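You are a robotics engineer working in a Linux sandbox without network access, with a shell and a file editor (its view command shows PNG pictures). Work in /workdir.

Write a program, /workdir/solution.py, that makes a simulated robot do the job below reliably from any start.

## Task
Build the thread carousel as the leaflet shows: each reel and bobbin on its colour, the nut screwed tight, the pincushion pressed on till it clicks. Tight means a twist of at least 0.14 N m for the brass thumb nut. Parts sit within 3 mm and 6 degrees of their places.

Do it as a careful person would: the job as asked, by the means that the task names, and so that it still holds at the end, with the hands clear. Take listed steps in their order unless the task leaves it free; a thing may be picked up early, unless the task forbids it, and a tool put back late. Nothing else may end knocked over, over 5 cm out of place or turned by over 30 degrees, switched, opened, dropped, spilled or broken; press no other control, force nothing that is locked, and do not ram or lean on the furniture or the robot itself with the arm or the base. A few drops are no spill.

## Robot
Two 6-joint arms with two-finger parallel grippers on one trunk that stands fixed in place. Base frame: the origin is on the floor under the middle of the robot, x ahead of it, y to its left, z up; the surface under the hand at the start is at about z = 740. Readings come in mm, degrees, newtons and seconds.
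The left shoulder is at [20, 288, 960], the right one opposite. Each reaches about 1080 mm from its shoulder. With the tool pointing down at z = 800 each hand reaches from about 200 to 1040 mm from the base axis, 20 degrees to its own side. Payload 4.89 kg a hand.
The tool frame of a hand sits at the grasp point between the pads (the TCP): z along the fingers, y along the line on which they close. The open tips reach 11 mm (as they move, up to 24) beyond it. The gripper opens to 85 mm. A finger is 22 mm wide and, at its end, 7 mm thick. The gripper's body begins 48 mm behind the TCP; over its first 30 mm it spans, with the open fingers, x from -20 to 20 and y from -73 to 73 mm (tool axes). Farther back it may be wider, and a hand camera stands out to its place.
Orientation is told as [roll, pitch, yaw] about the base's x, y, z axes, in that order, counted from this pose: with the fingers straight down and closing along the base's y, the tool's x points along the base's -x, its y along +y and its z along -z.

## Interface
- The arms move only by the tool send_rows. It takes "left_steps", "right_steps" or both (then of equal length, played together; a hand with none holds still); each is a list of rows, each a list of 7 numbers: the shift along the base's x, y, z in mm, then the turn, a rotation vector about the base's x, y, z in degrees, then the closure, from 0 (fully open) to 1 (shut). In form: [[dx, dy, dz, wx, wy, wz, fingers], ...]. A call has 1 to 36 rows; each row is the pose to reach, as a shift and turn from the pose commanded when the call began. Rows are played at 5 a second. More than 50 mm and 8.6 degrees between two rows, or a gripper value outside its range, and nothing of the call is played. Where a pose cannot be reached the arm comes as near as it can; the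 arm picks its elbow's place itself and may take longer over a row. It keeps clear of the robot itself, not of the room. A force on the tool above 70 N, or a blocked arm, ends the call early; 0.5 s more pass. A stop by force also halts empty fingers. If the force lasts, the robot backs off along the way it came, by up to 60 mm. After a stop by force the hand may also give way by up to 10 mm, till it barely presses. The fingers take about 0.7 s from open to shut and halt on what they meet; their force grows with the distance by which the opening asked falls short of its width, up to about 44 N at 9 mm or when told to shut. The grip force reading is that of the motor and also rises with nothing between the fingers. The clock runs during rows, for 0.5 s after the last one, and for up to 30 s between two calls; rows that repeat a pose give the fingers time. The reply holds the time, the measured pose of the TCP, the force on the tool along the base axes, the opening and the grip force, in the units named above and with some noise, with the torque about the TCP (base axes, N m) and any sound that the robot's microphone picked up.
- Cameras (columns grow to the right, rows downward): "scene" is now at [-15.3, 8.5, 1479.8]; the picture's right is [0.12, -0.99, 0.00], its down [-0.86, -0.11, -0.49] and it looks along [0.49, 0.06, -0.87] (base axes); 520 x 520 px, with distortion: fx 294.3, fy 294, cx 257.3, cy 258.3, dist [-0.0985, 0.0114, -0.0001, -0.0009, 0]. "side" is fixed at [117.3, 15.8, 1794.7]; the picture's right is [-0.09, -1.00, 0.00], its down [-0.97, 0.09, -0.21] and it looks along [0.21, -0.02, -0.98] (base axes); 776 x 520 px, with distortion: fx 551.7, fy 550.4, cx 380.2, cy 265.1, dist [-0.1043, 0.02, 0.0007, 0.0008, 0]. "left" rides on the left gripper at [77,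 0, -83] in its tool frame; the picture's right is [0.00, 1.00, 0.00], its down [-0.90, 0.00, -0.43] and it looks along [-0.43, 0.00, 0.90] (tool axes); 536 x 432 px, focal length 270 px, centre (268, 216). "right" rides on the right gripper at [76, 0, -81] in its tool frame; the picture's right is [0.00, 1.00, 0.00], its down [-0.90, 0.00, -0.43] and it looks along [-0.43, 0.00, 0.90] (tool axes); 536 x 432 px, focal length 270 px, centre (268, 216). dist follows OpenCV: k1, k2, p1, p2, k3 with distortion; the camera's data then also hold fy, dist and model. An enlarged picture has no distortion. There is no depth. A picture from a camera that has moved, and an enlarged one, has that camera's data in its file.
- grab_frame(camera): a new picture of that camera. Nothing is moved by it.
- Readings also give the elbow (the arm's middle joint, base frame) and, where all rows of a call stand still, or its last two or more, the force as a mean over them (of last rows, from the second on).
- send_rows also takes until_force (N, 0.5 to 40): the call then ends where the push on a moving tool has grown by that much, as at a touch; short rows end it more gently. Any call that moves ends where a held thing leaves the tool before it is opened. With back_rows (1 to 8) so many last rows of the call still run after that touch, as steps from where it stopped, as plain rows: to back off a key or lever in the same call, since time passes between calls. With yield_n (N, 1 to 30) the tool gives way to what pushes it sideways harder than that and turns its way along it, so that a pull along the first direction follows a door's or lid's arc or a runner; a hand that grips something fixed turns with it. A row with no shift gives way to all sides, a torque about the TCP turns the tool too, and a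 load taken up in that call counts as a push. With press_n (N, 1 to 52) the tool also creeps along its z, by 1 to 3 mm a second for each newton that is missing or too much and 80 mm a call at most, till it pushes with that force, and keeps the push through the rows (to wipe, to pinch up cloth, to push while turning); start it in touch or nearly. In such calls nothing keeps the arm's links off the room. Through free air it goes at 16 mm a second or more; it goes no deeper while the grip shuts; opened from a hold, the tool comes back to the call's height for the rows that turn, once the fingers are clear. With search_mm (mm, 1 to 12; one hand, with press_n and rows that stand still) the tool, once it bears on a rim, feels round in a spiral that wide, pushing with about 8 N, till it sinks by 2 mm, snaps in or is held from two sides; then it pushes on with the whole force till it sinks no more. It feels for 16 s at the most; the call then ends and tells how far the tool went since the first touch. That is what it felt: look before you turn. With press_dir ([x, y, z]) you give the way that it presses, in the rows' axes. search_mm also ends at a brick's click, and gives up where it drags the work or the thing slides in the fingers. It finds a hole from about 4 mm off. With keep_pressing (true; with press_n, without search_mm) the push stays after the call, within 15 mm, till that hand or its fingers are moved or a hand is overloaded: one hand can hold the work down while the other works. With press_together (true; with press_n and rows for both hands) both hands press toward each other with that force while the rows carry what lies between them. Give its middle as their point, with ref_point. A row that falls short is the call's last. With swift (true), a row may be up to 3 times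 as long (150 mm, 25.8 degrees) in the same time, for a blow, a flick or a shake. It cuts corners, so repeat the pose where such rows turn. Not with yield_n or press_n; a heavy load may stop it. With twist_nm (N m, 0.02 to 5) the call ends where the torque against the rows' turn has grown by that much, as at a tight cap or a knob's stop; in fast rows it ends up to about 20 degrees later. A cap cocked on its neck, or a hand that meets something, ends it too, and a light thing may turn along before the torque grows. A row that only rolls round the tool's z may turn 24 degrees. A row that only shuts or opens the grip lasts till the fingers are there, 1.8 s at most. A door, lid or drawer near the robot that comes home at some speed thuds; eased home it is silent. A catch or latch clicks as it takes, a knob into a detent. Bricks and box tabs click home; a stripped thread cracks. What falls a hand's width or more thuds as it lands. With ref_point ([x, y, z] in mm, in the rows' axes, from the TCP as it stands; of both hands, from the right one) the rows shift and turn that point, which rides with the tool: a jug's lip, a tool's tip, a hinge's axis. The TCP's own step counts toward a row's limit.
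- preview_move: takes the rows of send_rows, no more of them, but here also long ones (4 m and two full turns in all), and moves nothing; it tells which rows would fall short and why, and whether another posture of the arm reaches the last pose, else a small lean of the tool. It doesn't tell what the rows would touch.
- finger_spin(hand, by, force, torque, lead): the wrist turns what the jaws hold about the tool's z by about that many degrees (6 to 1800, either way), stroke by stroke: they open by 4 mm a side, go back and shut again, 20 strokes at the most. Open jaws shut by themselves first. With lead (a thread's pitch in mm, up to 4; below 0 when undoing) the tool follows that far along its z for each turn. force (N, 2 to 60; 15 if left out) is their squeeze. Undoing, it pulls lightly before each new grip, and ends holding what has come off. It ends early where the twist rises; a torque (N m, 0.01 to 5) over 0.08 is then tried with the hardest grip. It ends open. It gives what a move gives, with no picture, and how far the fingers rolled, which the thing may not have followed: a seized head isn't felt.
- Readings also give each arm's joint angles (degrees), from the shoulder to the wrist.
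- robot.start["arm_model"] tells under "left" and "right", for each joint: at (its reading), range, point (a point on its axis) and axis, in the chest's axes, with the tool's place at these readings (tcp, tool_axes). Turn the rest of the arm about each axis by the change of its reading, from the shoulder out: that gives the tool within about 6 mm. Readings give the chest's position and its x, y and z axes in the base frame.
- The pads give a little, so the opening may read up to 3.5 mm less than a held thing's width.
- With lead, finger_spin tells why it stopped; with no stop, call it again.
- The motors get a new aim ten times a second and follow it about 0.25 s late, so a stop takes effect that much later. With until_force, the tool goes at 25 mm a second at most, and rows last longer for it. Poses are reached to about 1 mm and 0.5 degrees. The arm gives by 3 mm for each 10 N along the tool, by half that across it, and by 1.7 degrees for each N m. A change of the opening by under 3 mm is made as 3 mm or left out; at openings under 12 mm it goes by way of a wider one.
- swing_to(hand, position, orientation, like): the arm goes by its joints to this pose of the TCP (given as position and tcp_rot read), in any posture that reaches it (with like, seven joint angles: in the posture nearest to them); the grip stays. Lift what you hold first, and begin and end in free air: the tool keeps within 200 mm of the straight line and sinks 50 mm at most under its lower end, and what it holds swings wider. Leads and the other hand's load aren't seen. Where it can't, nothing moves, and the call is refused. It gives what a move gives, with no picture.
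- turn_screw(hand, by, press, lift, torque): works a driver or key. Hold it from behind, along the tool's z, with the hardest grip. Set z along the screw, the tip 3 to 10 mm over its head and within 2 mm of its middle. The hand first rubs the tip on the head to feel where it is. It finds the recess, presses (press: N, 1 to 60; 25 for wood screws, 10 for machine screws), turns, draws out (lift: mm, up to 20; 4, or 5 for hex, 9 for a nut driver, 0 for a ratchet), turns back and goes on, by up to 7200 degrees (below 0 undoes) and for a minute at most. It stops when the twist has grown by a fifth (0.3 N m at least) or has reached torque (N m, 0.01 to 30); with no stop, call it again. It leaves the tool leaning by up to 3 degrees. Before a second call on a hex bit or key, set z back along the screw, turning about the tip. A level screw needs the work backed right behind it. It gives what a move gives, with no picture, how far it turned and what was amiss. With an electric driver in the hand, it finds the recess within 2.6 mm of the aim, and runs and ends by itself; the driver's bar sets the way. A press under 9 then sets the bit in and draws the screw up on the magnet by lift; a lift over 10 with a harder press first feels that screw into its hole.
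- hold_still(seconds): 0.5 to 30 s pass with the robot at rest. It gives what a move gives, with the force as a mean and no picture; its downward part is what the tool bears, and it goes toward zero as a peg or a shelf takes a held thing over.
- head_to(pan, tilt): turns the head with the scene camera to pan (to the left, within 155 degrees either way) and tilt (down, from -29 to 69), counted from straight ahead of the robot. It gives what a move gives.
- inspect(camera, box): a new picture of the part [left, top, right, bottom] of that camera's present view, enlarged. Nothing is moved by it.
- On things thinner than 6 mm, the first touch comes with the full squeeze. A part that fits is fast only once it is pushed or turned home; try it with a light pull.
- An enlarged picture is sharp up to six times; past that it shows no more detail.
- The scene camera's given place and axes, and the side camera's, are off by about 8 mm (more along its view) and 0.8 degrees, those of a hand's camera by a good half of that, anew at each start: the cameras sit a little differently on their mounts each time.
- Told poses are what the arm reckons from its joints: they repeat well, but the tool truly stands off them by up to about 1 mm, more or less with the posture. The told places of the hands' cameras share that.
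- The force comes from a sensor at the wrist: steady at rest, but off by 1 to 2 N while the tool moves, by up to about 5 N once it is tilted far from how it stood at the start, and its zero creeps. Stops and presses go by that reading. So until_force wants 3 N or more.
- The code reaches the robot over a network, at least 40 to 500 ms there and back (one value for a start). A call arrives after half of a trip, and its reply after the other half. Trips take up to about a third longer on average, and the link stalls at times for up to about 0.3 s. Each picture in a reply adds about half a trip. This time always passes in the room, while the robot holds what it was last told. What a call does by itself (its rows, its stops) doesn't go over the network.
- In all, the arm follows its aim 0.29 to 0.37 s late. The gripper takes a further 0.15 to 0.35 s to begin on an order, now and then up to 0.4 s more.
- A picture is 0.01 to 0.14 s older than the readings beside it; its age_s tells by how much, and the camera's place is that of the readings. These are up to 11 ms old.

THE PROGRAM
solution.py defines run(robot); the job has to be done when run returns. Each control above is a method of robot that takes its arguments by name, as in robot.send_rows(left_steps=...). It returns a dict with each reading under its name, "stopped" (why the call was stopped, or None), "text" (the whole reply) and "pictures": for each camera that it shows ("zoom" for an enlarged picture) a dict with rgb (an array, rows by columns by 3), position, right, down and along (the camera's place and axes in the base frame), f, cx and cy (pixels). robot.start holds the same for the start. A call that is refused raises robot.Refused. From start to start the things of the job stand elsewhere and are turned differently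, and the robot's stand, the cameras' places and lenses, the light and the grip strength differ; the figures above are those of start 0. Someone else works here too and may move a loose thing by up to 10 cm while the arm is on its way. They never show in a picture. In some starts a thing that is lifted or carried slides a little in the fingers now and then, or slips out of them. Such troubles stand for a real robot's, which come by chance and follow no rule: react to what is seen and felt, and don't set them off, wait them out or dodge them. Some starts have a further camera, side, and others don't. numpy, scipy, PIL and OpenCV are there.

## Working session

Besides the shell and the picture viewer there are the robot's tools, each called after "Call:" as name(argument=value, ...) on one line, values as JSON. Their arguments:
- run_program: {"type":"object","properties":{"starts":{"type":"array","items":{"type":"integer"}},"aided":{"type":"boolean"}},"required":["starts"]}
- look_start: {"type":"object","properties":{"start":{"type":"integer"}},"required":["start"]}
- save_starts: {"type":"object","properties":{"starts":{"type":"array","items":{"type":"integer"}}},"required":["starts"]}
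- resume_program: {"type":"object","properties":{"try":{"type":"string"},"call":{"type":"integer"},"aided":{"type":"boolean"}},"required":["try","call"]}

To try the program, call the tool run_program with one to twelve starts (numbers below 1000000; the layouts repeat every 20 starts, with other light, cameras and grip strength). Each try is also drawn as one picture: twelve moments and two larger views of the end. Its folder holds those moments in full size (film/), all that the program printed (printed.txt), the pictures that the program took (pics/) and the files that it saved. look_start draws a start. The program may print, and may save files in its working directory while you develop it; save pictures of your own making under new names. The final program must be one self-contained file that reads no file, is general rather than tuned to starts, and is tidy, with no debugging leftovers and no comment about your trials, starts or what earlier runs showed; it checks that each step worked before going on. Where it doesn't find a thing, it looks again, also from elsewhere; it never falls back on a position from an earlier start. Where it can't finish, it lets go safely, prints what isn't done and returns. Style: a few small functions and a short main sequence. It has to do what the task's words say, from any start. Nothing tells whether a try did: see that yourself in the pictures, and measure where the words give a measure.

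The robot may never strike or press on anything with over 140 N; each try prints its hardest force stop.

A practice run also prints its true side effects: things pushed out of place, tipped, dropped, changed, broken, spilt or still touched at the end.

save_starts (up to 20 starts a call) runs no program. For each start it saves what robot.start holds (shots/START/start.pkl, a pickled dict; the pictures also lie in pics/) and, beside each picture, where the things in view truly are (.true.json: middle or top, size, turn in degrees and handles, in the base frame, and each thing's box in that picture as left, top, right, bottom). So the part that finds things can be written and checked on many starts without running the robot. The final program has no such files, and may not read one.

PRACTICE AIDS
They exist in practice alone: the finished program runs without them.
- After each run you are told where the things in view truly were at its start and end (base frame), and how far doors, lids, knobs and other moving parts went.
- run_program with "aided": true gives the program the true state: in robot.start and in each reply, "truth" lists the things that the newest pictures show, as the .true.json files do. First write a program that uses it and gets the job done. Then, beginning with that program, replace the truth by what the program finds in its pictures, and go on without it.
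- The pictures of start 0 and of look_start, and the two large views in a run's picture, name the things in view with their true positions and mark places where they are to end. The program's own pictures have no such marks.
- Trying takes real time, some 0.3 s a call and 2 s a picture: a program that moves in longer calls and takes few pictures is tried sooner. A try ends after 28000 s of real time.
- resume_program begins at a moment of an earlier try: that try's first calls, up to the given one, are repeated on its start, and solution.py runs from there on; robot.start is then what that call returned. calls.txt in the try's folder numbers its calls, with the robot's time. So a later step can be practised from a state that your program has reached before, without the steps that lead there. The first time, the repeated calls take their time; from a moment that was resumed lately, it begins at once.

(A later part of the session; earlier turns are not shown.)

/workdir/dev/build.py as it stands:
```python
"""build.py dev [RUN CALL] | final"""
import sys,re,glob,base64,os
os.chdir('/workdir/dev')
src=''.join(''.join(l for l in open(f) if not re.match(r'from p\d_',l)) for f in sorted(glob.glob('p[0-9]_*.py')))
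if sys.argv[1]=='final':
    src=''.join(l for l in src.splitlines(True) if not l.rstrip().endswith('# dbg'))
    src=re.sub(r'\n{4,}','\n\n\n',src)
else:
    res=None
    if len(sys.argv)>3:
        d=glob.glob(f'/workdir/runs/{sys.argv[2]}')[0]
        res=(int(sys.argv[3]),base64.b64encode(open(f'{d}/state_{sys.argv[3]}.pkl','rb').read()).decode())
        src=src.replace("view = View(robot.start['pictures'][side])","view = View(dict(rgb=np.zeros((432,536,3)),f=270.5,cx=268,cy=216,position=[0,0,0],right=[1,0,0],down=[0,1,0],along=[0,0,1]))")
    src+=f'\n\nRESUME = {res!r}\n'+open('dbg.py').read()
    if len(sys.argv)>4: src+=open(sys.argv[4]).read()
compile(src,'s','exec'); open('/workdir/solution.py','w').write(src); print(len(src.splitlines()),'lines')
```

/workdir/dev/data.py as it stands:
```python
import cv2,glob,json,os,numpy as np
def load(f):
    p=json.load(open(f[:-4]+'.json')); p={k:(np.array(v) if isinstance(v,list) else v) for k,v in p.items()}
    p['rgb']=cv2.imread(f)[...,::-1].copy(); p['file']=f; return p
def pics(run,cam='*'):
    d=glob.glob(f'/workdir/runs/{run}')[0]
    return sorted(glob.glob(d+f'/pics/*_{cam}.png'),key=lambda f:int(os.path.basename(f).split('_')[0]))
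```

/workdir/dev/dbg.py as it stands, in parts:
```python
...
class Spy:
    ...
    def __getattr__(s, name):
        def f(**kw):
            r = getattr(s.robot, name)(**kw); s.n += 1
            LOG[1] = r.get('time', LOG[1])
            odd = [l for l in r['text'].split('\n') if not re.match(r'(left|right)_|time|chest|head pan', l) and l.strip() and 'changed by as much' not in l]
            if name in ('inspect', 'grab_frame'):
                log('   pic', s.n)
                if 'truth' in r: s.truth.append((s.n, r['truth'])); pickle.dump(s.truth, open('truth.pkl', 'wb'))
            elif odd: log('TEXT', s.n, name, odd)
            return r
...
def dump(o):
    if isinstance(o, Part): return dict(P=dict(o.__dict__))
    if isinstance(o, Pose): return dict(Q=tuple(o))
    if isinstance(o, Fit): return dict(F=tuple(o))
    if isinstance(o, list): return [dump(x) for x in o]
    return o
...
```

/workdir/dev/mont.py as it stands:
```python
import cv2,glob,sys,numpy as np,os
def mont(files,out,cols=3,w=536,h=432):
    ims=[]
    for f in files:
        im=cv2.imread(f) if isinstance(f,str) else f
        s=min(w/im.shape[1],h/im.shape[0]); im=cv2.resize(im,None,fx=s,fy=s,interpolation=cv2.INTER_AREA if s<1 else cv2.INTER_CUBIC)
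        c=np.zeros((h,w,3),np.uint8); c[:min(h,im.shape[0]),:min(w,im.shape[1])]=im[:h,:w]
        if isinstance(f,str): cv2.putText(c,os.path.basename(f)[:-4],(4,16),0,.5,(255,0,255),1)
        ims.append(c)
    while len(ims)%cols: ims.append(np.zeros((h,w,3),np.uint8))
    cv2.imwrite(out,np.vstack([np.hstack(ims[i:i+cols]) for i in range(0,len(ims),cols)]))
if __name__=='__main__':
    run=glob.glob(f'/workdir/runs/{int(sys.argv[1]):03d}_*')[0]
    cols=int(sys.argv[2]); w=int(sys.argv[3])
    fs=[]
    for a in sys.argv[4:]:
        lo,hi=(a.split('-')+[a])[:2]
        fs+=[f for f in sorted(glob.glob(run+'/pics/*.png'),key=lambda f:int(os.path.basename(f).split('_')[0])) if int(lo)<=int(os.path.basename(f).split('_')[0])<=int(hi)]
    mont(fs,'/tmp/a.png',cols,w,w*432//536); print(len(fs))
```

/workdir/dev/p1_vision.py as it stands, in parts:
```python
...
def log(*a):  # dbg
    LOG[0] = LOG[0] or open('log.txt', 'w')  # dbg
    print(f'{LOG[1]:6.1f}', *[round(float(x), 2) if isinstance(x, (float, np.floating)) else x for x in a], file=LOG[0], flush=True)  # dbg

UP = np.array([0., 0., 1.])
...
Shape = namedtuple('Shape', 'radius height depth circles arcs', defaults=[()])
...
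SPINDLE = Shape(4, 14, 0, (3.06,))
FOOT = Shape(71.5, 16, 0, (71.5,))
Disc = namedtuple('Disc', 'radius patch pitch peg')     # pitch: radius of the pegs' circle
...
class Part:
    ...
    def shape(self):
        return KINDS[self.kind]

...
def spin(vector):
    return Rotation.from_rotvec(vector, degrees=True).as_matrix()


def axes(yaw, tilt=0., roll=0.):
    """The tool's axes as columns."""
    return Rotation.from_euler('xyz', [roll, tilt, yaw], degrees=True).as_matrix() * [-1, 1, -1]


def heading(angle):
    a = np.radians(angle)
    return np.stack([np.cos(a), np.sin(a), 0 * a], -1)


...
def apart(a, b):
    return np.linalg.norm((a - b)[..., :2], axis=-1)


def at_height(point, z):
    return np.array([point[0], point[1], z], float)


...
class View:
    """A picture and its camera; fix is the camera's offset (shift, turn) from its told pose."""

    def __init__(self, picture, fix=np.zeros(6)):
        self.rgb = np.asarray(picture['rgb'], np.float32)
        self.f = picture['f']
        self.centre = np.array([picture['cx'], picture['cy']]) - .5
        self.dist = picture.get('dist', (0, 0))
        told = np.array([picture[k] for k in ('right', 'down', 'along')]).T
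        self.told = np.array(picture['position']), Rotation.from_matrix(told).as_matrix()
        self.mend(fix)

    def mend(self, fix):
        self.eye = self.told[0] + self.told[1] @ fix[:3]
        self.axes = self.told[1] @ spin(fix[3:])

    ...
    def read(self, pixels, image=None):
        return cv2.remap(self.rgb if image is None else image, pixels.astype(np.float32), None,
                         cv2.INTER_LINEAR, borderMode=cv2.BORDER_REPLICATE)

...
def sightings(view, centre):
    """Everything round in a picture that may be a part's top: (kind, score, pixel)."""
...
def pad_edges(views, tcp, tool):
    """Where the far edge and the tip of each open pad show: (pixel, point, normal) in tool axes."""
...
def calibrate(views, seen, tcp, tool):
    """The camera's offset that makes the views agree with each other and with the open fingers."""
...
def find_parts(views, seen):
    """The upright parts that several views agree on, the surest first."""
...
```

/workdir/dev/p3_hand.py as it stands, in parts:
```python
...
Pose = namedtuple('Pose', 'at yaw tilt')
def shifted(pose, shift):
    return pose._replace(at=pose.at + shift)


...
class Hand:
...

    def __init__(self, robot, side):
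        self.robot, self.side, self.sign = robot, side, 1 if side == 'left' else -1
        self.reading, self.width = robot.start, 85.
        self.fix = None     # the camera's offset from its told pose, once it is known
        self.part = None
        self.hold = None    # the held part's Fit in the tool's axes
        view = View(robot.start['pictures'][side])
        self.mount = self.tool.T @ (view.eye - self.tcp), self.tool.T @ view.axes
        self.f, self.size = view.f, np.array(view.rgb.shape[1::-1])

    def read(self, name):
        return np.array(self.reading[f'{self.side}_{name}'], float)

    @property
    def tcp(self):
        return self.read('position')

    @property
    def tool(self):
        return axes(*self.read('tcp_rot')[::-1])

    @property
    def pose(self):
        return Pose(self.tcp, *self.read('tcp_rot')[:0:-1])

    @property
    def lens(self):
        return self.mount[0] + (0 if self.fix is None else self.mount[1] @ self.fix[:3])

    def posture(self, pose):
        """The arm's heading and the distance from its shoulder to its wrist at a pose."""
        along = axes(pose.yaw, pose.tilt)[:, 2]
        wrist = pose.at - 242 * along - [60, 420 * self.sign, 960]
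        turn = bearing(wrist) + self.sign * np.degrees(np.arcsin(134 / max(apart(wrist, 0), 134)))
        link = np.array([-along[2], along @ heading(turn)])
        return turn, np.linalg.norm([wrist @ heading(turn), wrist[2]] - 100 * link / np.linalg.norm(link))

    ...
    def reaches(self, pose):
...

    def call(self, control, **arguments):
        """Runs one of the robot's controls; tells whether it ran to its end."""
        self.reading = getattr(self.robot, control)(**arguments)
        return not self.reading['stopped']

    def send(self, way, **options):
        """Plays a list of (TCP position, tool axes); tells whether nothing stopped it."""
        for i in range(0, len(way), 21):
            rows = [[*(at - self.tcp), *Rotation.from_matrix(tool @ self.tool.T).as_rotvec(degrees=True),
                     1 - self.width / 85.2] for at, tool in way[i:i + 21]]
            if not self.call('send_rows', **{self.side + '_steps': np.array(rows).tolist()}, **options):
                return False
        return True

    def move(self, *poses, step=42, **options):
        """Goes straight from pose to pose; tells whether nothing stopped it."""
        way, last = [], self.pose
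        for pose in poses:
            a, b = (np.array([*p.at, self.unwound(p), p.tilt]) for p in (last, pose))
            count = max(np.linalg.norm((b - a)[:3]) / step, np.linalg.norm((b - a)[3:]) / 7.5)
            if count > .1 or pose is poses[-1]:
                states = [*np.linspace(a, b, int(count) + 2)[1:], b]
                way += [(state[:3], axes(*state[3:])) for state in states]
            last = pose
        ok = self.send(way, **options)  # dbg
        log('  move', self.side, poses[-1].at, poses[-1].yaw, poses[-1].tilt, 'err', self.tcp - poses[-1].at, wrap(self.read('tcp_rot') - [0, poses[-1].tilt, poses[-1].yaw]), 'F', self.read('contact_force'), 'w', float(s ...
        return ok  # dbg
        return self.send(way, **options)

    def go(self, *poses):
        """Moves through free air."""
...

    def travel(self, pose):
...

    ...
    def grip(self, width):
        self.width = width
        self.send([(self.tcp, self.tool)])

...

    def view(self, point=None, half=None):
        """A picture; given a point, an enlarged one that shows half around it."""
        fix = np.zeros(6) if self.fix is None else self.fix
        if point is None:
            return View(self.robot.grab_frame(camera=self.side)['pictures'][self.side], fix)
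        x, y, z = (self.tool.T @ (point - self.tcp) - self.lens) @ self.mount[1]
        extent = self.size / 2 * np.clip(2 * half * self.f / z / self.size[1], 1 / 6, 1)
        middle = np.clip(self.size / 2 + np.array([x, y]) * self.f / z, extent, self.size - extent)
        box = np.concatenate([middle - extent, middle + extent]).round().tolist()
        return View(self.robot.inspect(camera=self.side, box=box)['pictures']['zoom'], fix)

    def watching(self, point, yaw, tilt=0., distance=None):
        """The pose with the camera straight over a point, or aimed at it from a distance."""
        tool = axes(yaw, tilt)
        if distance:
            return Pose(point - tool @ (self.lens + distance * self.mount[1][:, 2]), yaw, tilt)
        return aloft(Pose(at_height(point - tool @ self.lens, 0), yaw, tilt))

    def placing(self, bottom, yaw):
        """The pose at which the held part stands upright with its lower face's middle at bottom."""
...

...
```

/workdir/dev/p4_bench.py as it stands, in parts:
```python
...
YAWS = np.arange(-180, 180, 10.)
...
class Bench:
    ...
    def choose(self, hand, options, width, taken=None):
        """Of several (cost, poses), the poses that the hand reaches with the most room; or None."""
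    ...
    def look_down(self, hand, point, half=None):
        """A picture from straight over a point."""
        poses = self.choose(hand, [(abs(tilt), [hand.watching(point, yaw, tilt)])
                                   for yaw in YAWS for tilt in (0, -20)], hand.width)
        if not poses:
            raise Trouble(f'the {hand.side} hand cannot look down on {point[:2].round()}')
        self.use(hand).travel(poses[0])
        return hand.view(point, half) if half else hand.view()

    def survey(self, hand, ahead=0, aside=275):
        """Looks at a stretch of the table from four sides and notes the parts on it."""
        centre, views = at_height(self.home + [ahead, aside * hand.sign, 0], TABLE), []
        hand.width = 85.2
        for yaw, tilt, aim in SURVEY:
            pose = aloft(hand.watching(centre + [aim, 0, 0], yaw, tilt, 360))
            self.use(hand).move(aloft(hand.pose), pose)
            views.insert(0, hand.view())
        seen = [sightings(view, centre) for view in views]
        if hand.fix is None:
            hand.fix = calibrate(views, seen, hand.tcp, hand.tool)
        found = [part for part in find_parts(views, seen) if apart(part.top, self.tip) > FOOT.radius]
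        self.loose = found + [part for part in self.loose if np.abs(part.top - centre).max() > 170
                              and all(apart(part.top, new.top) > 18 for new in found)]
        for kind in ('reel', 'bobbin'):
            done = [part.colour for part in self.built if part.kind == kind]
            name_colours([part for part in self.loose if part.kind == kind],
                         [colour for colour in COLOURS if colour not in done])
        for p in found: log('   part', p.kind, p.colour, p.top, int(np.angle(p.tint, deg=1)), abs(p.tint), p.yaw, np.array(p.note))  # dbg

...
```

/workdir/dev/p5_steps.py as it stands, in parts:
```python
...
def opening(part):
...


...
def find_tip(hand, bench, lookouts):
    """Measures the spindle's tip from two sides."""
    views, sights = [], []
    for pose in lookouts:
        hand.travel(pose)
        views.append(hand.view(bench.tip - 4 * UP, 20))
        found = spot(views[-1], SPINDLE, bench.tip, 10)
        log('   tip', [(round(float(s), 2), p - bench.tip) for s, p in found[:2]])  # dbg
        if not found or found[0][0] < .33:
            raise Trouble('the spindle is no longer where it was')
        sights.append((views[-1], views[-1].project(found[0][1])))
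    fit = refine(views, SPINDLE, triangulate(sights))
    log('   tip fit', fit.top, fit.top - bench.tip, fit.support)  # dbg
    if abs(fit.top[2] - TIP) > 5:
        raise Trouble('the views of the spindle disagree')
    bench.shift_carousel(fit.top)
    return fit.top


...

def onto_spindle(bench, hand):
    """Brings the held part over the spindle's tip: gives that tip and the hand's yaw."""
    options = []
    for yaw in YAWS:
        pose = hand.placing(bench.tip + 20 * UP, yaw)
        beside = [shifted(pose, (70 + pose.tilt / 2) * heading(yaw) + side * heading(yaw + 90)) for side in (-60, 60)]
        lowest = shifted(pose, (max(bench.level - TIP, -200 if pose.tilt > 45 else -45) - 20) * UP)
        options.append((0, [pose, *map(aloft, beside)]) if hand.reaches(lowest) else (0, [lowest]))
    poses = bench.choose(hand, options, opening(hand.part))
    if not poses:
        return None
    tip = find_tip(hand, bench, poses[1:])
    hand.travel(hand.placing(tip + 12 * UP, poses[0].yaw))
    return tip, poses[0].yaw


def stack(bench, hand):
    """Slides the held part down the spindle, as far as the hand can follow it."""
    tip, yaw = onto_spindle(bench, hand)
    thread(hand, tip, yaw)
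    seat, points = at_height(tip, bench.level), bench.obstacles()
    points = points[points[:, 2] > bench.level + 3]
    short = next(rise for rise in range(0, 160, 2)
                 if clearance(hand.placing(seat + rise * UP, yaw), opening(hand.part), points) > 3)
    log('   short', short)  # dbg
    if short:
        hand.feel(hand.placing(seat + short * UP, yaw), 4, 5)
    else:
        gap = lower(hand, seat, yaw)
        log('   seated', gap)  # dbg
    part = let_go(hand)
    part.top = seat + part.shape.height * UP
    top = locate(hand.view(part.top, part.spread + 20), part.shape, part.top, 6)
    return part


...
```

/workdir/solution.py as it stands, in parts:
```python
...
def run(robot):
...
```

```bash
cd /workdir/dev; cat > t8.py <<'E'
from data import *; from p1_vision import *; import sys
from mont import mont
LOG[0]=sys.stdout
ims=[]
for n0 in (0,5):
 s0=pickle.load(open(f'../shots/{n0}/start.pkl','rb'))
 for side,dy in (('left',275),('right',-275)):
  for r in (f'004_start{n0}',f'006_start{n0}'):
    F=np.array([396,100] if n0==0 else [667,131])
    V=[View(load(f)) for f in pics(r,side)[1:5]]; c=np.array([F[0],F[1]+dy,755])
    v0=View(s0['pictures'][side]); Rs=axes(*s0[side+'_tcp_rot'][::-1]); ps=np.array(s0[side+'_position'])
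    seen=[sightings(v,c) for v in V]
    for o in (1,-1):
      W=V[::o]
      R=W[0].told[1]@v0.axes.T@Rs; p=W[0].told[0]-R@Rs.T@(v0.eye-ps)
      print(r,side,o,end=' '); fix=calibrate(W,seen[::o],p,R)
      pe=pad_edges(W,p,R)
    print('      ',np.array([x[0] for x in pe]).ravel())
    im=(np.mean([np.sqrt(v.rgb+8) for v in V],0)**2).astype('u1')[...,::-1]
    im=cv2.resize(im[230:350,140:400],None,fx=3,fy=3,interpolation=cv2.INTER_CUBIC)
    for x in pe: cv2.circle(im,tuple(((x[0]-[140,230]+.5)*3).astype(int)),2,(255,0,255),-1)
    ims.append(im)
mont(ims,'/tmp/a.png',2,780,360)
E
python3 t8.py
```

```text
004_start0 left 1    0.0 calib [-2.83 -0.96 -4.13  0.83  0.13 -0.32] 19 0.17 [-0.17  0.1   0.02 -0.11]
004_start0 left -1    0.0 calib [-2.85 -0.92 -4.15  0.85  0.14 -0.33] 20 0.18 [-0.18  0.1   0.01 -0.11]
       [166.47 337.52 176.47 287.14 375.1  338.68 364.97 288.29]
006_start0 left 1    0.0 calib [-2.63 -0.98 -4.16  0.84  0.1  -0.21] 21 0.22 [-0.26  0.18  0.03 -0.14]
006_start0 left -1    0.0 calib [-2.63 -1.   -4.16  0.83  0.1  -0.21] 23 0.23 [-0.27  0.19  0.02 -0.13]
       [166.43 337.59 176.45 287.26 375.04 338.61 364.9  288.21]
004_start0 right 1    0.0 calib [  0.38   1.65 -12.33  -0.18  -0.82  -0.2 ] 20 0.14 [-0.    0.01  0.08 -0.02]
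004_start0 right -1    0.0 calib [  0.39   1.64 -12.33  -0.2   -0.82  -0.2 ] 18 0.13 [-0.    0.01  0.08 -0.02]
       [174.97 315.86 183.57 269.93 371.46 317.43 362.63 270.86]
006_start0 right 1    0.0 calib [  0.38   1.88 -12.36  -0.06  -0.82  -0.24] 27 0.12 [-0.01 -0.05 -0.02  0.01]
006_start0 right -1    0.0 calib [  0.36   1.87 -12.35  -0.07  -0.81  -0.25] 24 0.12 [ 0.   -0.05 -0.02  0.02]
       [174.85 315.94 183.49 270.07 371.51 317.55 362.62 271.05]
004_start5 left 1    0.0 calib [ -2.66  -2.36 -12.45   0.13   0.57  -0.34] 19 0.11 [-0.07  0.1   0.08 -0.09]
004_start5 left -1    0.0 calib [ -2.66  -2.36 -12.45   0.13   0.57  -0.34] 19 0.11 [-0.06  0.1   0.08 -0.09]
       [170.18 326.58 178.96 279.2  367.19 326.95 358.28 279.93]
006_start5 left 1    0.0 calib [ -2.49  -2.33 -12.44   0.16   0.52  -0.29] 20 0.14 [-0.11  0.18  0.11 -0.09]
006_start5 left -1    0.0 calib [ -2.49  -2.33 -12.44   0.16   0.51  -0.29] 19 0.13 [-0.11  0.18  0.1  -0.09]
       [170.14 326.67 178.98 279.27 367.23 327.08 358.3  279.99]
004_start5 right 1    0.0 calib [ 1.11  7.35 10.36 -0.05  0.03  0.05] 23 0.15 [-0.11  0.03 -0.   -0.1 ]
004_start5 right -1    0.0 calib [ 1.11  7.36 10.38 -0.05  0.02  0.03] 15 0.15 [-0.07  0.02 -0.   -0.07]
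       [145.09 327.63 157.96 271.95 381.57 327.3  369.51 271.73]
006_start5 right 1    0.0 calib [ 1.12  7.36 10.28 -0.02  0.03  0.08] 32 0.16 [-0.17  0.01 -0.04 -0.16]
006_start5 right -1    0.0 calib [ 1.09  7.34 10.36 -0.06  0.03  0.02] 15 0.15 [-0.06  0.   -0.02 -0.06]
       [145.15 327.63 157.99 271.97 381.58 327.27 369.52 271.74]
```

View /tmp/a.png

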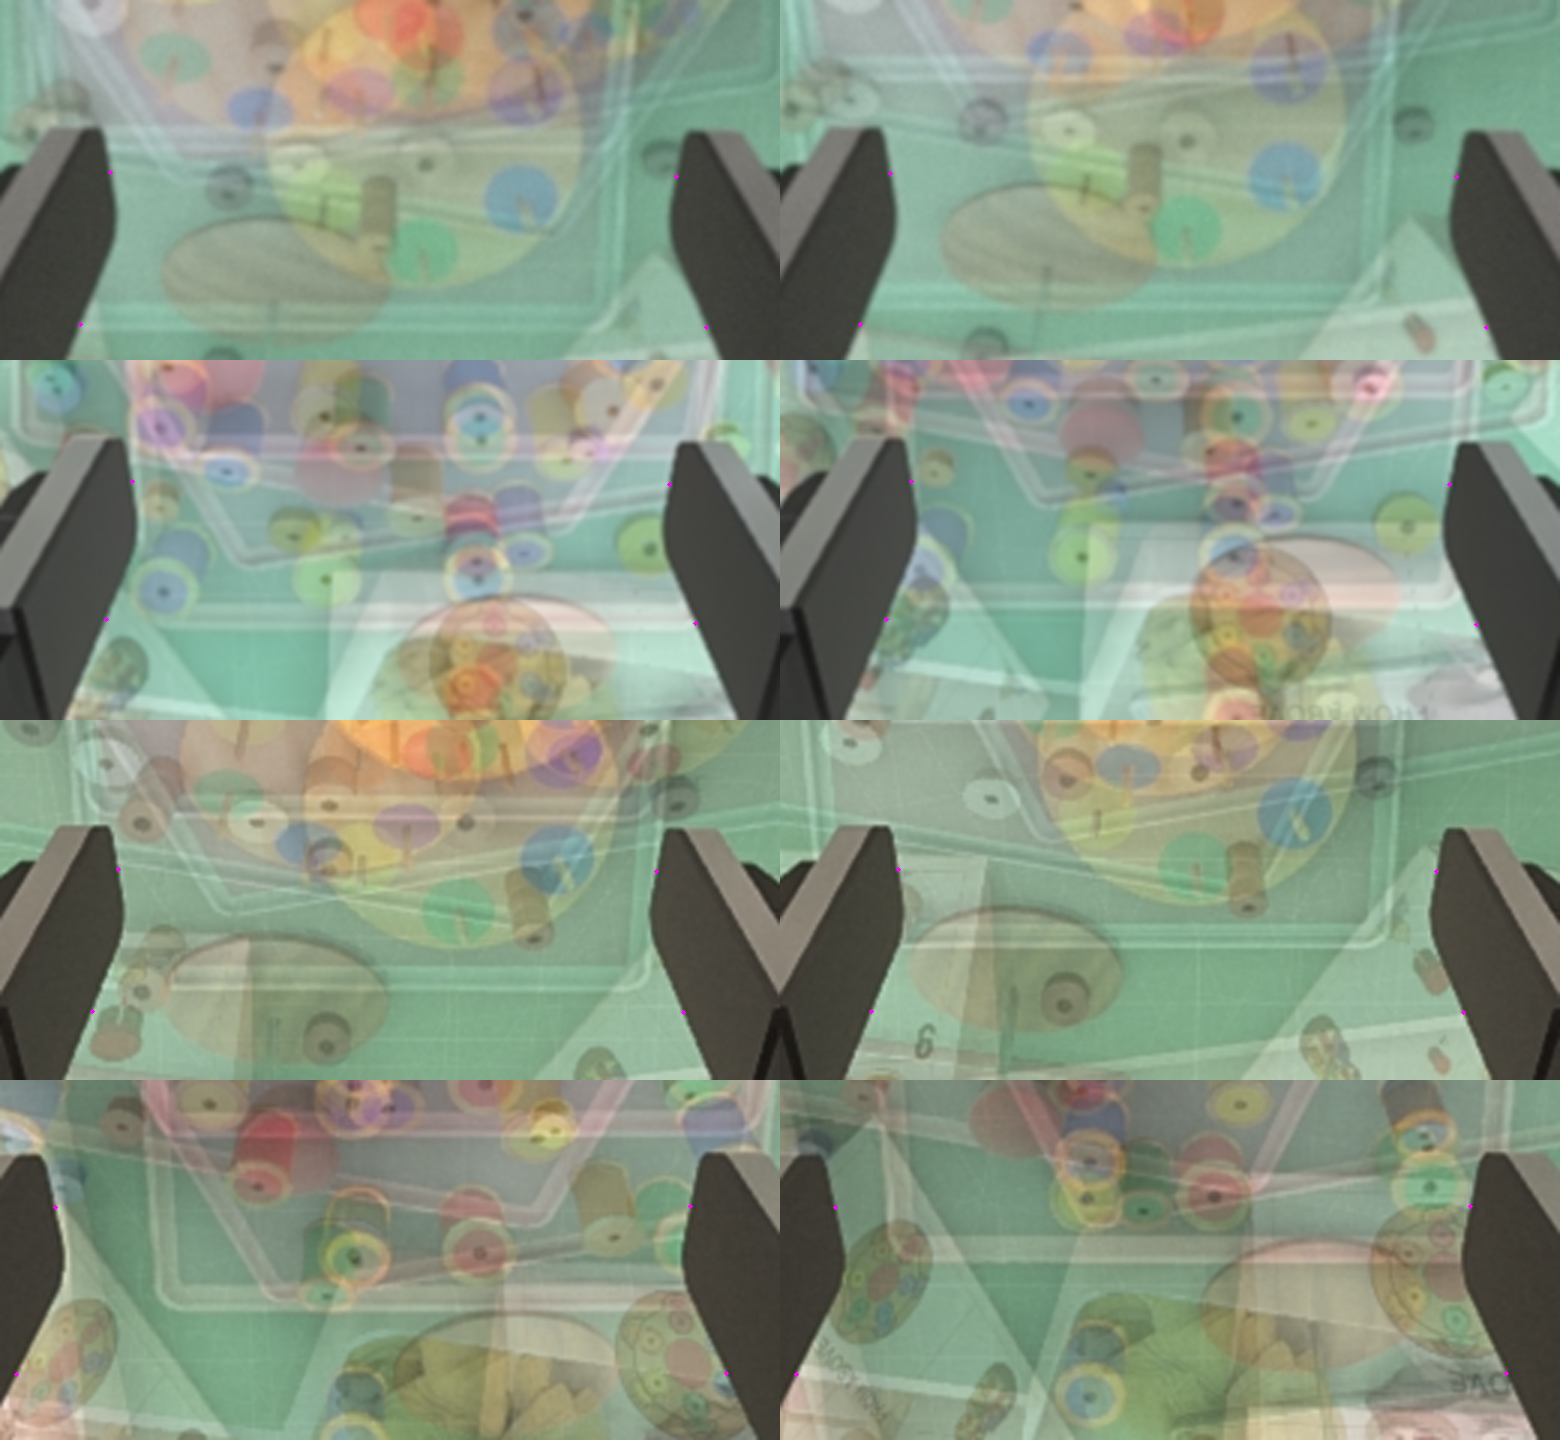

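```bash
cd /workdir/dev; cat > t9.py <<'E'
from data import *; from p1_vision import *; import re
for n0 in (0,5):
  s0=pickle.load(open(f'../shots/{n0}/start.pkl','rb'))
  L=open(f'../runs/006_start{n0}/log.txt').read().split('\n')
  fs=[f for f in pics(f'006_start{n0}') if not os.path.basename(f).startswith('000')]; k=0
  for side in('left','right'):
    v0=View(s0['pictures'][side]); Rs=axes(*s0[side+'_tcp_rot'][::-1]); ps=np.array(s0[side+'_position']); print(side,Rs.T@(v0.eye-ps))
  for l in L:
    if ' move ' in l:
        side=l.split()[2]; x=np.array(re.findall(r'-?\d+\.?\d*',l.split(side)[1]),float); p=x[:3]+x[5:8]; R=axes(x[3]+x[10],x[4]+x[9],x[8])
    if ' pic ' in l:
        v=View(load(fs[k])); k+=1
        v0=View(s0['pictures'][side]); Rs=axes(*s0[side+'_tcp_rot'][::-1])
        print(side,p,x[3:5],R.T@(v.eye-p),Rotation.from_matrix((R.T@v.axes)@(Rs.T@v0.axes).T).as_rotvec(degrees=True))
E
python3 t9.py
```

```text
left [ 78.05   0.99 -83.14]
right [ 75.54  -1.11 -81.87]
right [ 364.  -180.2  995.2] [ 0.  13.5] [ 74.94  -0.7  -82.16] [ 0.16 -0.01 -0.01]
right [ 371.  -306.5  990.2] [ 75.  -12.5] [ 76.99  -0.84 -82.44] [ 0.01  0.06 -0.05]
right [ 415.  -180.7  982.8] [0. 0.] [ 75.42  -1.34 -82.25] [-0.03  0.02 -0.05]
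right [372.3 -55.3 990.7] [-75.  -12.5] [ 74.94  -0.14 -81.72] [ 0.01  0.   -0.11]
left [366.  368.5 993.6] [ 0.  13.5] [ 77.47   1.05 -82.91] [ 0.06  0.07 -0.04]
left [372.4 245.1 989.6] [ 75.  -12.5] [ 76.07   0.94 -82.93] [ 0.01  0.02 -0.05]
left [417.9 368.1 981.6] [0. 0.] [ 77.7    0.67 -83.4 ] [ 0.    0.07 -0.12]
left [371.2 492.1 989.8] [-75.  -12.5] [ 77.79  -0.97 -83.28] [-0.03  0.02 -0.11]
left [417.5  13.7 980.1] [-80.   0.] [ 77.82  -0.93 -83.5 ] [-0.04  0.03 -0.06]
left [396.9 152.6 980. ] [-80.   0.] [ 77.86  -0.64 -83.17] [ 0.02  0.02 -0.01]
left [376.2 225.1 801.2] [-140.   52.] [ 76.49  -1.22 -83.42] [ 0.02  0.06 -0.05]
left [ 374.8  225.2 1022. ] [-139.8   52.2] [ 76.56  -0.97 -83.22] [-0.05  0.08 -0.07]
left [ 275.7   76.8 1021. ] [-140.     51.76] [ 76.62  -1.35 -83.2 ] [-0.04  0.09 -0.06]
left [ 353.2  -15.1 1021.3] [-140.     51.76] [ 76.65  -1.26 -83.49] [-0.06  0.09 -0.03]
left [386.9  92.2 949.9] [-140.     51.76] [ 76.71  -1.4  -83.3 ] [-0.04 -0.   -0.04]
left [ 387.8   92.8 1022.4] [-139.7   52.3] [ 76.47  -1.52 -83.43] [ 0.01  0.06 -0.07]
left [387.9 326.4 979.4] [-140.    0.] [ 76.65  -1.2  -83.23] [ 0.02  0.06 -0.03]
left [446.5 368.  819.8] [-120.   52.] [ 77.    -1.45 -83.05] [-0.02  0.01 -0.03]
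left [ 444.6  367.  1021.8] [-119.9   52.3] [ 77.2   -1.34 -83.09] [-0.05  0.08 -0.02]
left [ 290.6   37.3 1021.2] [-120.     52.21] [ 76.97  -1.64 -83.01] [-0.01  0.08 -0.07]
left [ 75.1   0.4 -81.8]
right [ 78.6   0.3 -83.7]
right [ 652.9 -139.4  992.8] [ 0.  13.5] [ 78.6    0.6  -83.56] [0.01 0.04 0.01]
right [ 660.  -261.4  990.3] [ 75.  -12.5] [ 76.98   1.42 -83.68] [ 0.12 -0.05  0.02]
right [ 704.8 -138.6  980.8] [0. 0.] [ 78.45   0.23 -83.67] [-0.02 -0.02  0.04]
right [658.1 -16.  990.2] [-75.  -12.5] [ 77.71  -1.04 -83.77] [ 0.06  0.08 -0.05]
left [650.7 410.3 994.7] [ 0.  13.5] [ 75.26   0.68 -82.01] [-0.05 -0.04  0.03]
left [658.  285.5 989.8] [ 75.  -12.5] [ 75.64  -0.88 -81.67] [ 0.12 -0.09  0.02]
left [701.8 410.9 983.3] [0. 0.] [ 75.46   0.18 -81.93] [-0.01 -0.01  0.08]
left [656.8 537.5 989.9] [-75.  -12.5] [ 76.62   1.11 -82.  ] [0.06 0.12 0.08]
left [707.7  57.3 980.2] [-80.   0.] [ 76.7    1.25 -81.94] [0.04 0.14 0.  ]
left [644.3 225.4 979.8] [-80.   0.] [ 76.61   1.56 -82.  ] [0.01 0.14 0.06]
left [619.  297.6 799.5] [-140.   52.] [ 77.37   0.44 -80.89] [0.07 0.09 0.06]
left [ 618.4  297.9 1022.2] [-140.3   52.2] [ 77.     0.43 -80.97] [0.16 0.17 0.04]
left [ 549.1  109.7 1020.8] [-140.   51.] [ 77.2    0.41 -81.2 ] [0.05 0.12 0.08]
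left [ 626.4   18.  1020.7] [-140.   51.] [ 76.8    0.42 -81.06] [0.07 0.13 0.07]
left [659.6 125.5 950.9] [-140.   51.] [ 77.29   0.32 -80.98] [0.08 0.12 0.1 ]
left [ 659.6  124.1 1022.1] [-140.    52.4] [ 77.45   0.4  -80.91] [0.04 0.13 0.09]
left [643.2 374.6 980.4] [-140.    0.] [ 77.39   0.19 -81.7 ] [0.1  0.13 0.04]
left [695.7 418.5 818.4] [-120.   52.] [ 77.26   0.82 -80.76] [0.11 0.11 0.04]
left [ 695.5  419.3 1021.9] [-120.   52.] [ 77.03   1.11 -80.93] [0.14 0.12 0.03]
left [ 562.4   68.8 1021.5] [-120.     51.94] [ 76.97   0.47 -80.87] [0.04 0.18 0.04]
```

```bash
cd /workdir/dev; cat > t9.py <<'E'
from data import *; from p1_vision import *; import re,sys
LOG[0]=sys.stdout
for n0 in (0,5):
  s0=pickle.load(open(f'../shots/{n0}/start.pkl','rb'))
  th=[t for t in json.load(open(f'../shots/{n0}/pics/000_side.true.json'))['things']]
  L=open(f'../runs/006_start{n0}/log.txt').read().split('\n')
  fs=[f for f in pics(f'006_start{n0}') if not os.path.basename(f).startswith('000')]; k=0; D=[]
  for l in L:
    if ' move ' in l:
        side=l.split()[2]; x=np.array(re.findall(r'-?\d+\.?\d*',l.split(side)[1]),float); p=x[:3]+x[5:8]; R=axes(x[3]+x[10],x[4]+x[9],x[8])
    if ' pic ' in l: D.append((side,load(fs[k]),p,R)); k+=1
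  for side,dy,d in (('right',-275,D[:4]),('left',275,D[4:8])):
    F=np.array([396,100] if n0==0 else [667,131]); c=np.array([F[0],F[1]+dy,755])
    v0=View(s0['pictures'][side]); Rs=axes(*s0[side+'_tcp_rot'][::-1]); ps=np.array(s0[side+'_position'])
    for mode in (0,1):
      V=[View(x[1]) for x in d]
      for v,(_,_,p,R) in zip(V,d):
        if mode: v.told=(p+R@Rs.T@(v0.eye-ps),R@Rs.T@v0.axes); v.mend(np.zeros(6))
      seen=[sightings(v,c) for v in V]
      R=V[0].told[1]@v0.axes.T@Rs; p=V[0].told[0]-R@Rs.T@(v0.eye-ps)
      print(n0,side,mode,end=' '); fix=calibrate(V,seen,p,R)
      P=find_parts(V,seen); E=[]
      for q in P:
        t=min(th,key=lambda t:apart(q.top,np.array(t['centre'])))
        if apart(q.top,np.array(t['centre']))<5: E.append(q.top-[*t['centre'][:2],t['foot_top_z'][0]+q.shape.height])
      print('      bias',np.mean(E,0),'sd',np.std(E,0))
E
python3 t9.py
```

```text
0 right 0    0.0 calib [  0.38   1.88 -12.36  -0.06  -0.82  -0.24] 27 0.12 [-0.01 -0.05 -0.02  0.01]
      bias [ 0.12 -2.05  0.23] sd [0.23 0.22 0.47]
0 right 1    0.0 calib [ -0.05   1.81 -12.37  -0.11  -0.61  -0.15] 28 0.2 [-0.17  0.06  0.11 -0.21]
      bias [-0.33 -0.9   1.48] sd [0.61 0.67 0.26]
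0 left 0    0.0 calib [-2.63 -0.98 -4.16  0.84  0.1  -0.21] 21 0.22 [-0.26  0.18  0.03 -0.14]
      bias [ 0.07  0.45 -1.91] sd [0.23 0.21 0.25]
0 left 1    0.0 calib [-2.17 -1.1  -4.06  0.75 -0.11 -0.2 ] 23 0.17 [-0.13  0.1   0.01 -0.05]
      bias [ 0.61 -0.56 -2.83] sd [0.52 0.53 0.24]
5 right 0    0.0 calib [ 1.12  7.36 10.28 -0.02  0.03  0.08] 32 0.16 [-0.17  0.01 -0.04 -0.16]
      bias [-0.8   0.97  0.12] sd [0.23 0.24 0.35]
5 right 1    0.0 calib [ 1.41  7.14 10.49 -0.2  -0.13  0.  ] 28 0.07 [ 0.04 -0.03 -0.05  0.05]
      bias [ 0.12  0.2  -0.66] sd [0.1  0.15 0.27]
5 left 0    0.0 calib [ -2.49  -2.33 -12.44   0.16   0.52  -0.29] 20 0.14 [-0.11  0.18  0.11 -0.09]
      bias [ 1.01  1.28 -0.98] sd [0.2  0.08 0.11]
5 left 1    0.0 calib [ -2.02  -1.8  -12.7    0.44   0.28  -0.41] 18 0.13 [ 0.06 -0.09 -0.13  0.08]
      bias [-0.03  0.23 -0.84] sd [0.22 0.23 0.29]
```

```bash
cd /workdir/dev; python3 - <<'E'
import re
def sub(f,a,b,n=1):
    s=open(f).read(); assert s.count(a)>=1,(f,a); open(f,'w').write(s.replace(a,b))
sub('p1_vision.py','''    """A picture and its camera; fix is the camera's offset (shift, turn) from its told pose."""

    def __init__(self, picture, fix=np.zeros(6)):''','''    """A picture and its camera; fix is the camera's offset (shift, turn) from its told pose."""

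    def __init__(self, picture, fix=np.zeros(6), told=None):''')
sub('p1_vision.py','''        told = np.array([picture[k] for k in ('right', 'down', 'along')]).T
        self.told = np.array(picture['position']), Rotation.from_matrix(told).as_matrix()
''','''        self.told = told or (np.array(picture['position']),
                             np.array([picture[k] for k in ('right', 'down', 'along')]).T)
''')
sub('p1_vision.py','Shape(71.5, 16,','Shape(71.5, 18,')
s=open('p3_hand.py').read()
a=s.index("    def __init__"); b=s.index("    def posture")
s=s[:a]+'''    def __init__(self, robot, side):
        self.robot, self.side, self.sign = robot, side, 1 if side == 'left' else -1
        self.reading, self.width = robot.start, 85.2
        self.aim = self.tcp, self.tool      # the pose commanded
        self.fix, self.checked = np.zeros(6), False
        self.part = self.hold = None        # the held part, and its Fit in the tool's axes
        view = View(robot.start['pictures'][side])
        self.mount = self.tool.T @ (view.eye - self.tcp), self.tool.T @ view.axes
        self.f, self.size = view.f, np.array(view.rgb.shape[1::-1])

    def read(self, name):
        return np.array(self.reading[f'{self.side}_{name}'], float)

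    @property
    def tcp(self):
        return self.read('position')

    @property
    def tool(self):
        return axes(*self.read('tcp_rot')[::-1])

    @property
    def pose(self):
        angles = Rotation.from_matrix(self.aim[1] * [-1, 1, -1]).as_euler('xyz', degrees=True)
        return Pose(self.aim[0], angles[2], angles[1])

    @property
    def lens(self):
        return self.mount[0] + self.mount[1] @ self.fix[:3]

'''+s[b:]
a=s.index("    def call"); b=s.index("    def move")
s=s[:a]+'''    def call(self, control, **arguments):
        """Runs one of the robot's controls; tells whether it ran to its end. The measured pose
        scatters about the commanded one, so it is only trusted fully where the two have parted."""
        self.reading = getattr(self.robot, control)(**arguments)
        (at, tool), stopped = self.aim, self.reading['stopped']
        slip, turn = self.tcp - at, turn_between(tool, self.tool)
        share = 1 if stopped or max(np.linalg.norm(slip), np.linalg.norm(turn)) > 1.8 else .2
        self.aim = at + share * slip, spin(share * turn) @ tool
        return not stopped

    def send(self, way, **options):
        """Plays a list of (TCP position, tool axes); tells whether nothing stopped it."""
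        for i in range(0, len(way), 21):
            rows = [[*(at - self.aim[0]), *turn_between(self.aim[1], tool), 1 - self.width / 85.2]
                    for at, tool in way[i:i + 21]]
            self.aim = way[i:i + 21][-1]
            if not self.call('send_rows', **{self.side + '_steps': np.array(rows).tolist()}, **options):
                return False
        return True

'''+s[b:]
s=s.replace("self.send([(self.tcp, self.tool)])","self.send([self.aim])")
a=s.index("    def view"); b=s.index("    def watching")
s=s[:a]+'''    def view(self, point=None, half=None):
        """A picture; given a point, an enlarged one that shows half around it."""
        if point is None:
            self.reading = self.robot.grab_frame(camera=self.side)
        else:
            x, y, z = (self.tool.T @ (point - self.tcp) - self.lens) @ self.mount[1]
            extent = self.size / 2 * np.clip(2 * half * self.f / z / self.size[1], 1 / 6, 1)
            middle = np.clip(self.size / 2 + np.array([x, y]) * self.f / z, extent, self.size - extent)
            box = np.concatenate([middle - extent, middle + extent]).round().tolist()
            self.reading = self.robot.inspect(camera=self.side, box=box)
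        v = View(self.reading['pictures'][self.side if point is None else 'zoom'], self.fix, (self.tcp + self.tool @ self.mount[0], self.tool @ self.mount[1])); keep(self, v)  # dbg
        return View(self.reading['pictures'][self.side if point is None else 'zoom'], self.fix,
                    (self.tcp + self.tool @ self.mount[0], self.tool @ self.mount[1]))

'''+s[b:]
open('p3_hand.py','w').write(s)
sub('p1_vision.py','''def axes(yaw''','''def turn_between(old, new):
    return Rotation.from_matrix(new @ old.T).as_rotvec(degrees=True)


def axes(yaw''')
sub('p4_bench.py','''        if hand.fix is None:
            hand.fix = calibrate(views, seen, hand.tcp, hand.tool)''','''        if not hand.checked:
            hand.fix, hand.checked = calibrate(views, seen, hand.tcp, hand.tool), True''')
sub('p4_bench.py',"return hand.view(point, half) if half else hand.view()","return hand.view(point if half else None, half)")
s=open('p5_steps.py').read()
a=s.index("def onto_spindle"); b=s.index("def stack")
s=s[:a]+'''def onto_spindle(bench, hand):
    """Brings the held part over the spindle's tip: gives that tip and the hand's yaw."""
    options = []
    for yaw in YAWS:
        pose = hand.placing(bench.tip + 20 * UP, yaw)
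        ahead = (hand.part.spread + 8 + max(pose.tilt, 0) / 2.5) * heading(yaw)
        if hand.reaches(hand.placing(at_height(bench.tip, bench.level), yaw)):
            options.append((0, [pose, *(shifted(pose, ahead + side * heading(yaw + 90)) for side in (-52, 52))]))
    poses = bench.choose(hand, options, opening(hand.part))
    if not poses:
        return None
    hand.travel(poses[1])
    tip = find_tip(hand, bench, poses[1:])
    hand.go(hand.placing(tip + 20 * UP, poses[0].yaw))
    return tip, poses[0].yaw


'''+s[b:]
s=s.replace("""        hand.travel(pose)
        views.append""","""        hand.go(pose)
        views.append""")
open('p5_steps.py','w').write(s)
s=open('p3_hand.py').read()
s=s.replace("""            if count > .1 or pose is poses[-1]:
""","""            if count > .02:
""").replace("        ok = self.send(way","        if not way: return True  # dbg\n        ok = self.send(way")
open('p3_hand.py','w').write(s)
sub('dbg.py',"and 'changed by as much' not in l]","and 'changed by as much' not in l and 'joints allow' not in l]")
sub('dbg.py',"                log('   pic', s.n)\n","")
open('dbg.py','a').write('''
def keep(hand, v):
    import os
    os.makedirs('v', exist_ok=True); n = hand.robot.n; log('   pic', n)
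    p = [p for p in hand.reading['pictures'].values()][0]
    cv2.imwrite(f'v/{n:04d}.png', np.asarray(p['rgb'])[..., ::-1])
    pickle.dump(dict(f=p['f'], cx=p['cx'], cy=p['cy'], told=v.told, fix=hand.fix, tcp=hand.tcp, tool=hand.tool, side=hand.side, hold=hand.hold and tuple(hand.hold), kind=hand.part and hand.part.kind), open(f'v/{n:04d}.pkl', 'wb'))
''')
E
cat >> data.py <<'E'
def vload(run,n):
    import pickle; from p1_vision import View
    d=glob.glob(f'/workdir/runs/{run}')[0]; p=pickle.load(open(f'{d}/v/{n:04d}.pkl','rb')); p['rgb']=cv2.imread(f'{d}/v/{n:04d}.png')[...,::-1]
    v=View(p,p['fix'],p['told']); v.meta=p; return v
E
cat > vm.py <<'E'
"""vm.py RUN cols width lo-hi ..."""
import sys,glob,os; from mont import mont
run=glob.glob('/workdir/runs/'+sys.argv[1])[0]; fs=[]
for a in sys.argv[4:]:
    lo,hi=(a.split('-')+[a])[:2]
    fs+=[f for f in sorted(glob.glob(run+'/v/*.png')) if int(lo)<=int(os.path.basename(f)[:-4])<=int(hi)]
w=int(sys.argv[3]); mont(fs,'/tmp/a.png',int(sys.argv[2]),w,w*432//536); print(len(fs))
E
python3 build.py dev
```

```text
1093 lines
```

Call:
run_program(starts=[0,5], aided=true)

```text
start 0: the program crashed; ended at 12 s after 6 calls; force stops 0; side effects: none; picture: runs/008_start0/film.png
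truly, at the start (base frame, mm): carousel foot middle [396.0, 100.0, 826.0], turned -10.0 degrees; white bearing ring middle [264.0, 225.0, 750.0], turned 79.0 degrees; large turntable middle [451.0, 377.0, 763.0], turned -90.0 degrees; long brown spacer middle [432.0, 215.0, 765.0], turned 116.0 degrees; white bearing ring middle [384.0, 232.0, 750.0], turned -40.0 degrees; small turntable middle [295.0, 377.0, 758.0], turned -90.0 degrees; black collar middle [573.0, 280.0, 746.0], turned -118.0 degrees; red cotton reel middle [570.0, -150.0, 759.0], turned 39.0 degrees; red plastic bobbin middle [312.0, -165.0, 751.0], turned -10.0 degrees; orange cotton reel middle [409.0, -99.0, 764.0], turned -2.0 degrees; orange plastic bobbin middle [306.0, -345.0, 746.0], turned 6.0 degrees; yellow cotton reel middle [486.0, -219.0, 764.0], turned -90.0 degrees; yellow plastic bobbin middle [256.0, -80.0, 751.0], turned -11.0 degrees; green cotton reel middle [422.0, -153.0, 764.0], turned -90.0 degrees; green plastic bobbin middle [249.0, -257.0, 751.0], turned 56.0 degrees; blue cotton reel middle [486.0, -153.0, 764.0], turned -90.0 degrees
truly, at the end (base frame, mm): carousel foot middle [396.0, 100.0, 826.0], turned -10.0 degrees; white bearing ring middle [264.0, 225.0, 750.0], turned 79.0 degrees; large turntable middle [451.0, 377.0, 763.0], turned -90.0 degrees; long brown spacer middle [432.0, 215.0, 765.0], turned 116.0 degrees; white bearing ring middle [384.0, 232.0, 750.0], turned -40.0 degrees; small turntable middle [295.0, 377.0, 758.0], turned -90.0 degrees; black collar middle [573.0, 280.0, 746.0], turned -118.0 degrees; red cotton reel middle [570.0, -150.0, 759.0], turned 39.0 degrees; red plastic bobbin middle [312.0, -165.0, 751.0], turned -10.0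 degrees; orange cotton reel middle [409.0, -99.0, 764.0], turned -2.0 degrees; orange plastic bobbin middle [306.0, -345.0, 746.0], turned 6.0 degrees; yellow cotton reel middle [486.0, -219.0, 764.0], turned -90.0 degrees; yellow plastic bobbin middle [256.0, -80.0, 751.0], turned -11.0 degrees; green cotton reel middle [422.0, -153.0, 764.0], turned -90.0 degrees; green plastic bobbin middle [249.0, -257.0, 751.0], turned 56.0 degrees; blue cotton reel middle [486.0, -153.0, 764.0], turned -90.0 degrees
Traceback (most recent call last):
  File "solution.py", line 1043, in run
    bench.get_bearings()
    ~~~~~~~~~~~~~~~~~~^^
  File "solution.py", line 811, in get_bearings
    self.survey(hand)
    ~~~~~~~~~~~^^^^^^
  File "solution.py", line 764, in survey
    views.insert(0, hand.view())
                    ~~~~~~~~~^^
  File "solution.py", line 598, in view
    v = View(self.reading['pictures'][self.side if point is None else 'zoom'], self.fix, (self.tcp + self.tool @ self.mount[0], self.tool @ self.mount[1])); keep(self, v)  # dbg
                                                                                          ^^^^^^^^
  File "solution.py", line 501, in tcp
    return self.read('position')
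           ~~~~~~~~~^^^^^^^^^^^^
  File "solution.py", line 497, in read
    return np.array(self.reading[f'{self.side}_{name}'], float)
                    ~~~~~~~~~~~~^^^^^^^^^^^^^^^^^^^^^^^
KeyError: 'right_position'

start 5: the program crashed; ended at 12 s after 6 calls; force stops 0; side effects: none; picture: runs/008_start5/film.png
truly, at the start (base frame, mm): carousel foot middle [667.0, 131.0, 826.0], turned -94.0 degrees; white bearing ring middle [551.0, 325.0, 750.0], turned 96.0 degrees; large turntable middle [701.0, 427.0, 763.0], turned -90.0 degrees; long brown spacer middle [775.0, 287.0, 765.0], turned 86.0 degrees; white bearing ring middle [626.0, 303.0, 750.0], turned -116.0 degrees; small turntable middle [556.0, 420.0, 758.0], turned -173.0 degrees; black collar middle [825.0, 365.0, 746.0], turned 41.0 degrees; red cotton reel middle [735.0, -118.0, 764.0], turned 30.0 degrees; red plastic bobbin middle [565.0, -235.0, 751.0], turned -107.0 degrees; orange cotton reel middle [589.0, -41.0, 764.0], turned -100.0 degrees; orange plastic bobbin middle [544.0, -169.0, 751.0], turned 20.0 degrees; yellow cotton reel middle [736.0, -169.0, 764.0], turned -90.0 degrees; yellow plastic bobbin middle [605.0, -90.0, 751.0], turned 171.0 degrees; green cotton reel middle [731.0, -33.0, 764.0], turned -93.0 degrees; green plastic bobbin middle [545.0, -96.0, 751.0], turned 62.0 degrees; blue cotton reel middle [829.0, -170.0, 759.0], turned -71.0 degrees
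truly, at the end (base frame, mm): carousel foot middle [667.0, 131.0, 826.0], turned -94.0 degrees; white bearing ring middle [551.0, 325.0, 750.0], turned 96.0 degrees; large turntable middle [701.0, 427.0, 763.0], turned -90.0 degrees; long brown spacer middle [775.0, 287.0, 765.0], turned 86.0 degrees; white bearing ring middle [626.0, 303.0, 750.0], turned -116.0 degrees; small turntable middle [556.0, 420.0, 758.0], turned -173.0 degrees; black collar middle [825.0, 365.0, 746.0], turned 41.0 degrees; red cotton reel middle [735.0, -118.0, 764.0], turned 30.0 degrees; red plastic bobbin middle [565.0, -235.0, 751.0], turned -107.0 degrees; orange cotton reel middle [589.0, -41.0, 764.0], turned -100.0 degrees; orange plastic bobbin middle [544.0, -169.0, 751.0], turned 20.0 degrees; yellow cotton reel middle [736.0, -169.0, 764.0], turned -90.0 degrees; yellow plastic bobbin middle [605.0, -90.0, 751.0], turned 171.0 degrees; green cotton reel middle [731.0, -33.0, 764.0], turned -93.0 degrees; green plastic bobbin middle [545.0, -96.0, 751.0], turned 62.0 degrees; blue cotton reel middle [829.0, -170.0, 759.0], turned -71.0 degrees
Traceback (most recent call last):
  File "solution.py", line 1043, in run
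    bench.get_bearings()
    ~~~~~~~~~~~~~~~~~~^^
  File "solution.py", line 811, in get_bearings
    self.survey(hand)
    ~~~~~~~~~~~^^^^^^
  File "solution.py", line 764, in survey
    views.insert(0, hand.view())
                    ~~~~~~~~~^^
  File "solution.py", line 598, in view
    v = View(self.reading['pictures'][self.side if point is None else 'zoom'], self.fix, (self.tcp + self.tool @ self.mount[0], self.tool @ self.mount[1])); keep(self, v)  # dbg
                                                                                          ^^^^^^^^
  File "solution.py", line 501, in tcp
    return self.read('position')
           ~~~~~~~~~^^^^^^^^^^^^
  File "solution.py", line 497, in read
    return np.array(self.reading[f'{self.side}_{name}'], float)
                    ~~~~~~~~~~~~^^^^^^^^^^^^^^^^^^^^^^^
KeyError: 'right_position'
```

```bash
cd /workdir/dev; python3 - <<'E'
s=open('p3_hand.py').read()
s=s.replace("self.reading = self.robot.grab_frame(camera=self.side)","picture = self.robot.grab_frame(camera=self.side)['pictures'][self.side]")
s=s.replace("self.reading = self.robot.inspect(camera=self.side, box=box)","picture = self.robot.inspect(camera=self.side, box=box)['pictures']['zoom']")
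a=s.index("        v = View(self.reading"); b=s.index("    def watching")
s=s[:a]+'''        keep(self, picture, (self.tcp + self.tool @ self.mount[0], self.tool @ self.mount[1]))  # dbg
        return View(picture, self.fix, (self.tcp + self.tool @ self.mount[0], self.tool @ self.mount[1]))

'''+s[b:]
open('p3_hand.py','w').write(s)
s=open('dbg.py').read()
s=s.replace("def keep(hand, v):","def keep(hand, p, told):").replace("    p = [p for p in hand.reading['pictures'].values()][0]\n","").replace("told=v.told","told=told")
open('dbg.py','w').write(s)
E
python3 build.py dev; python3 -m pyflakes ../solution.py 2>&1 | head
```

```text
1091 lines
python3.13: No module named pyflakes
```

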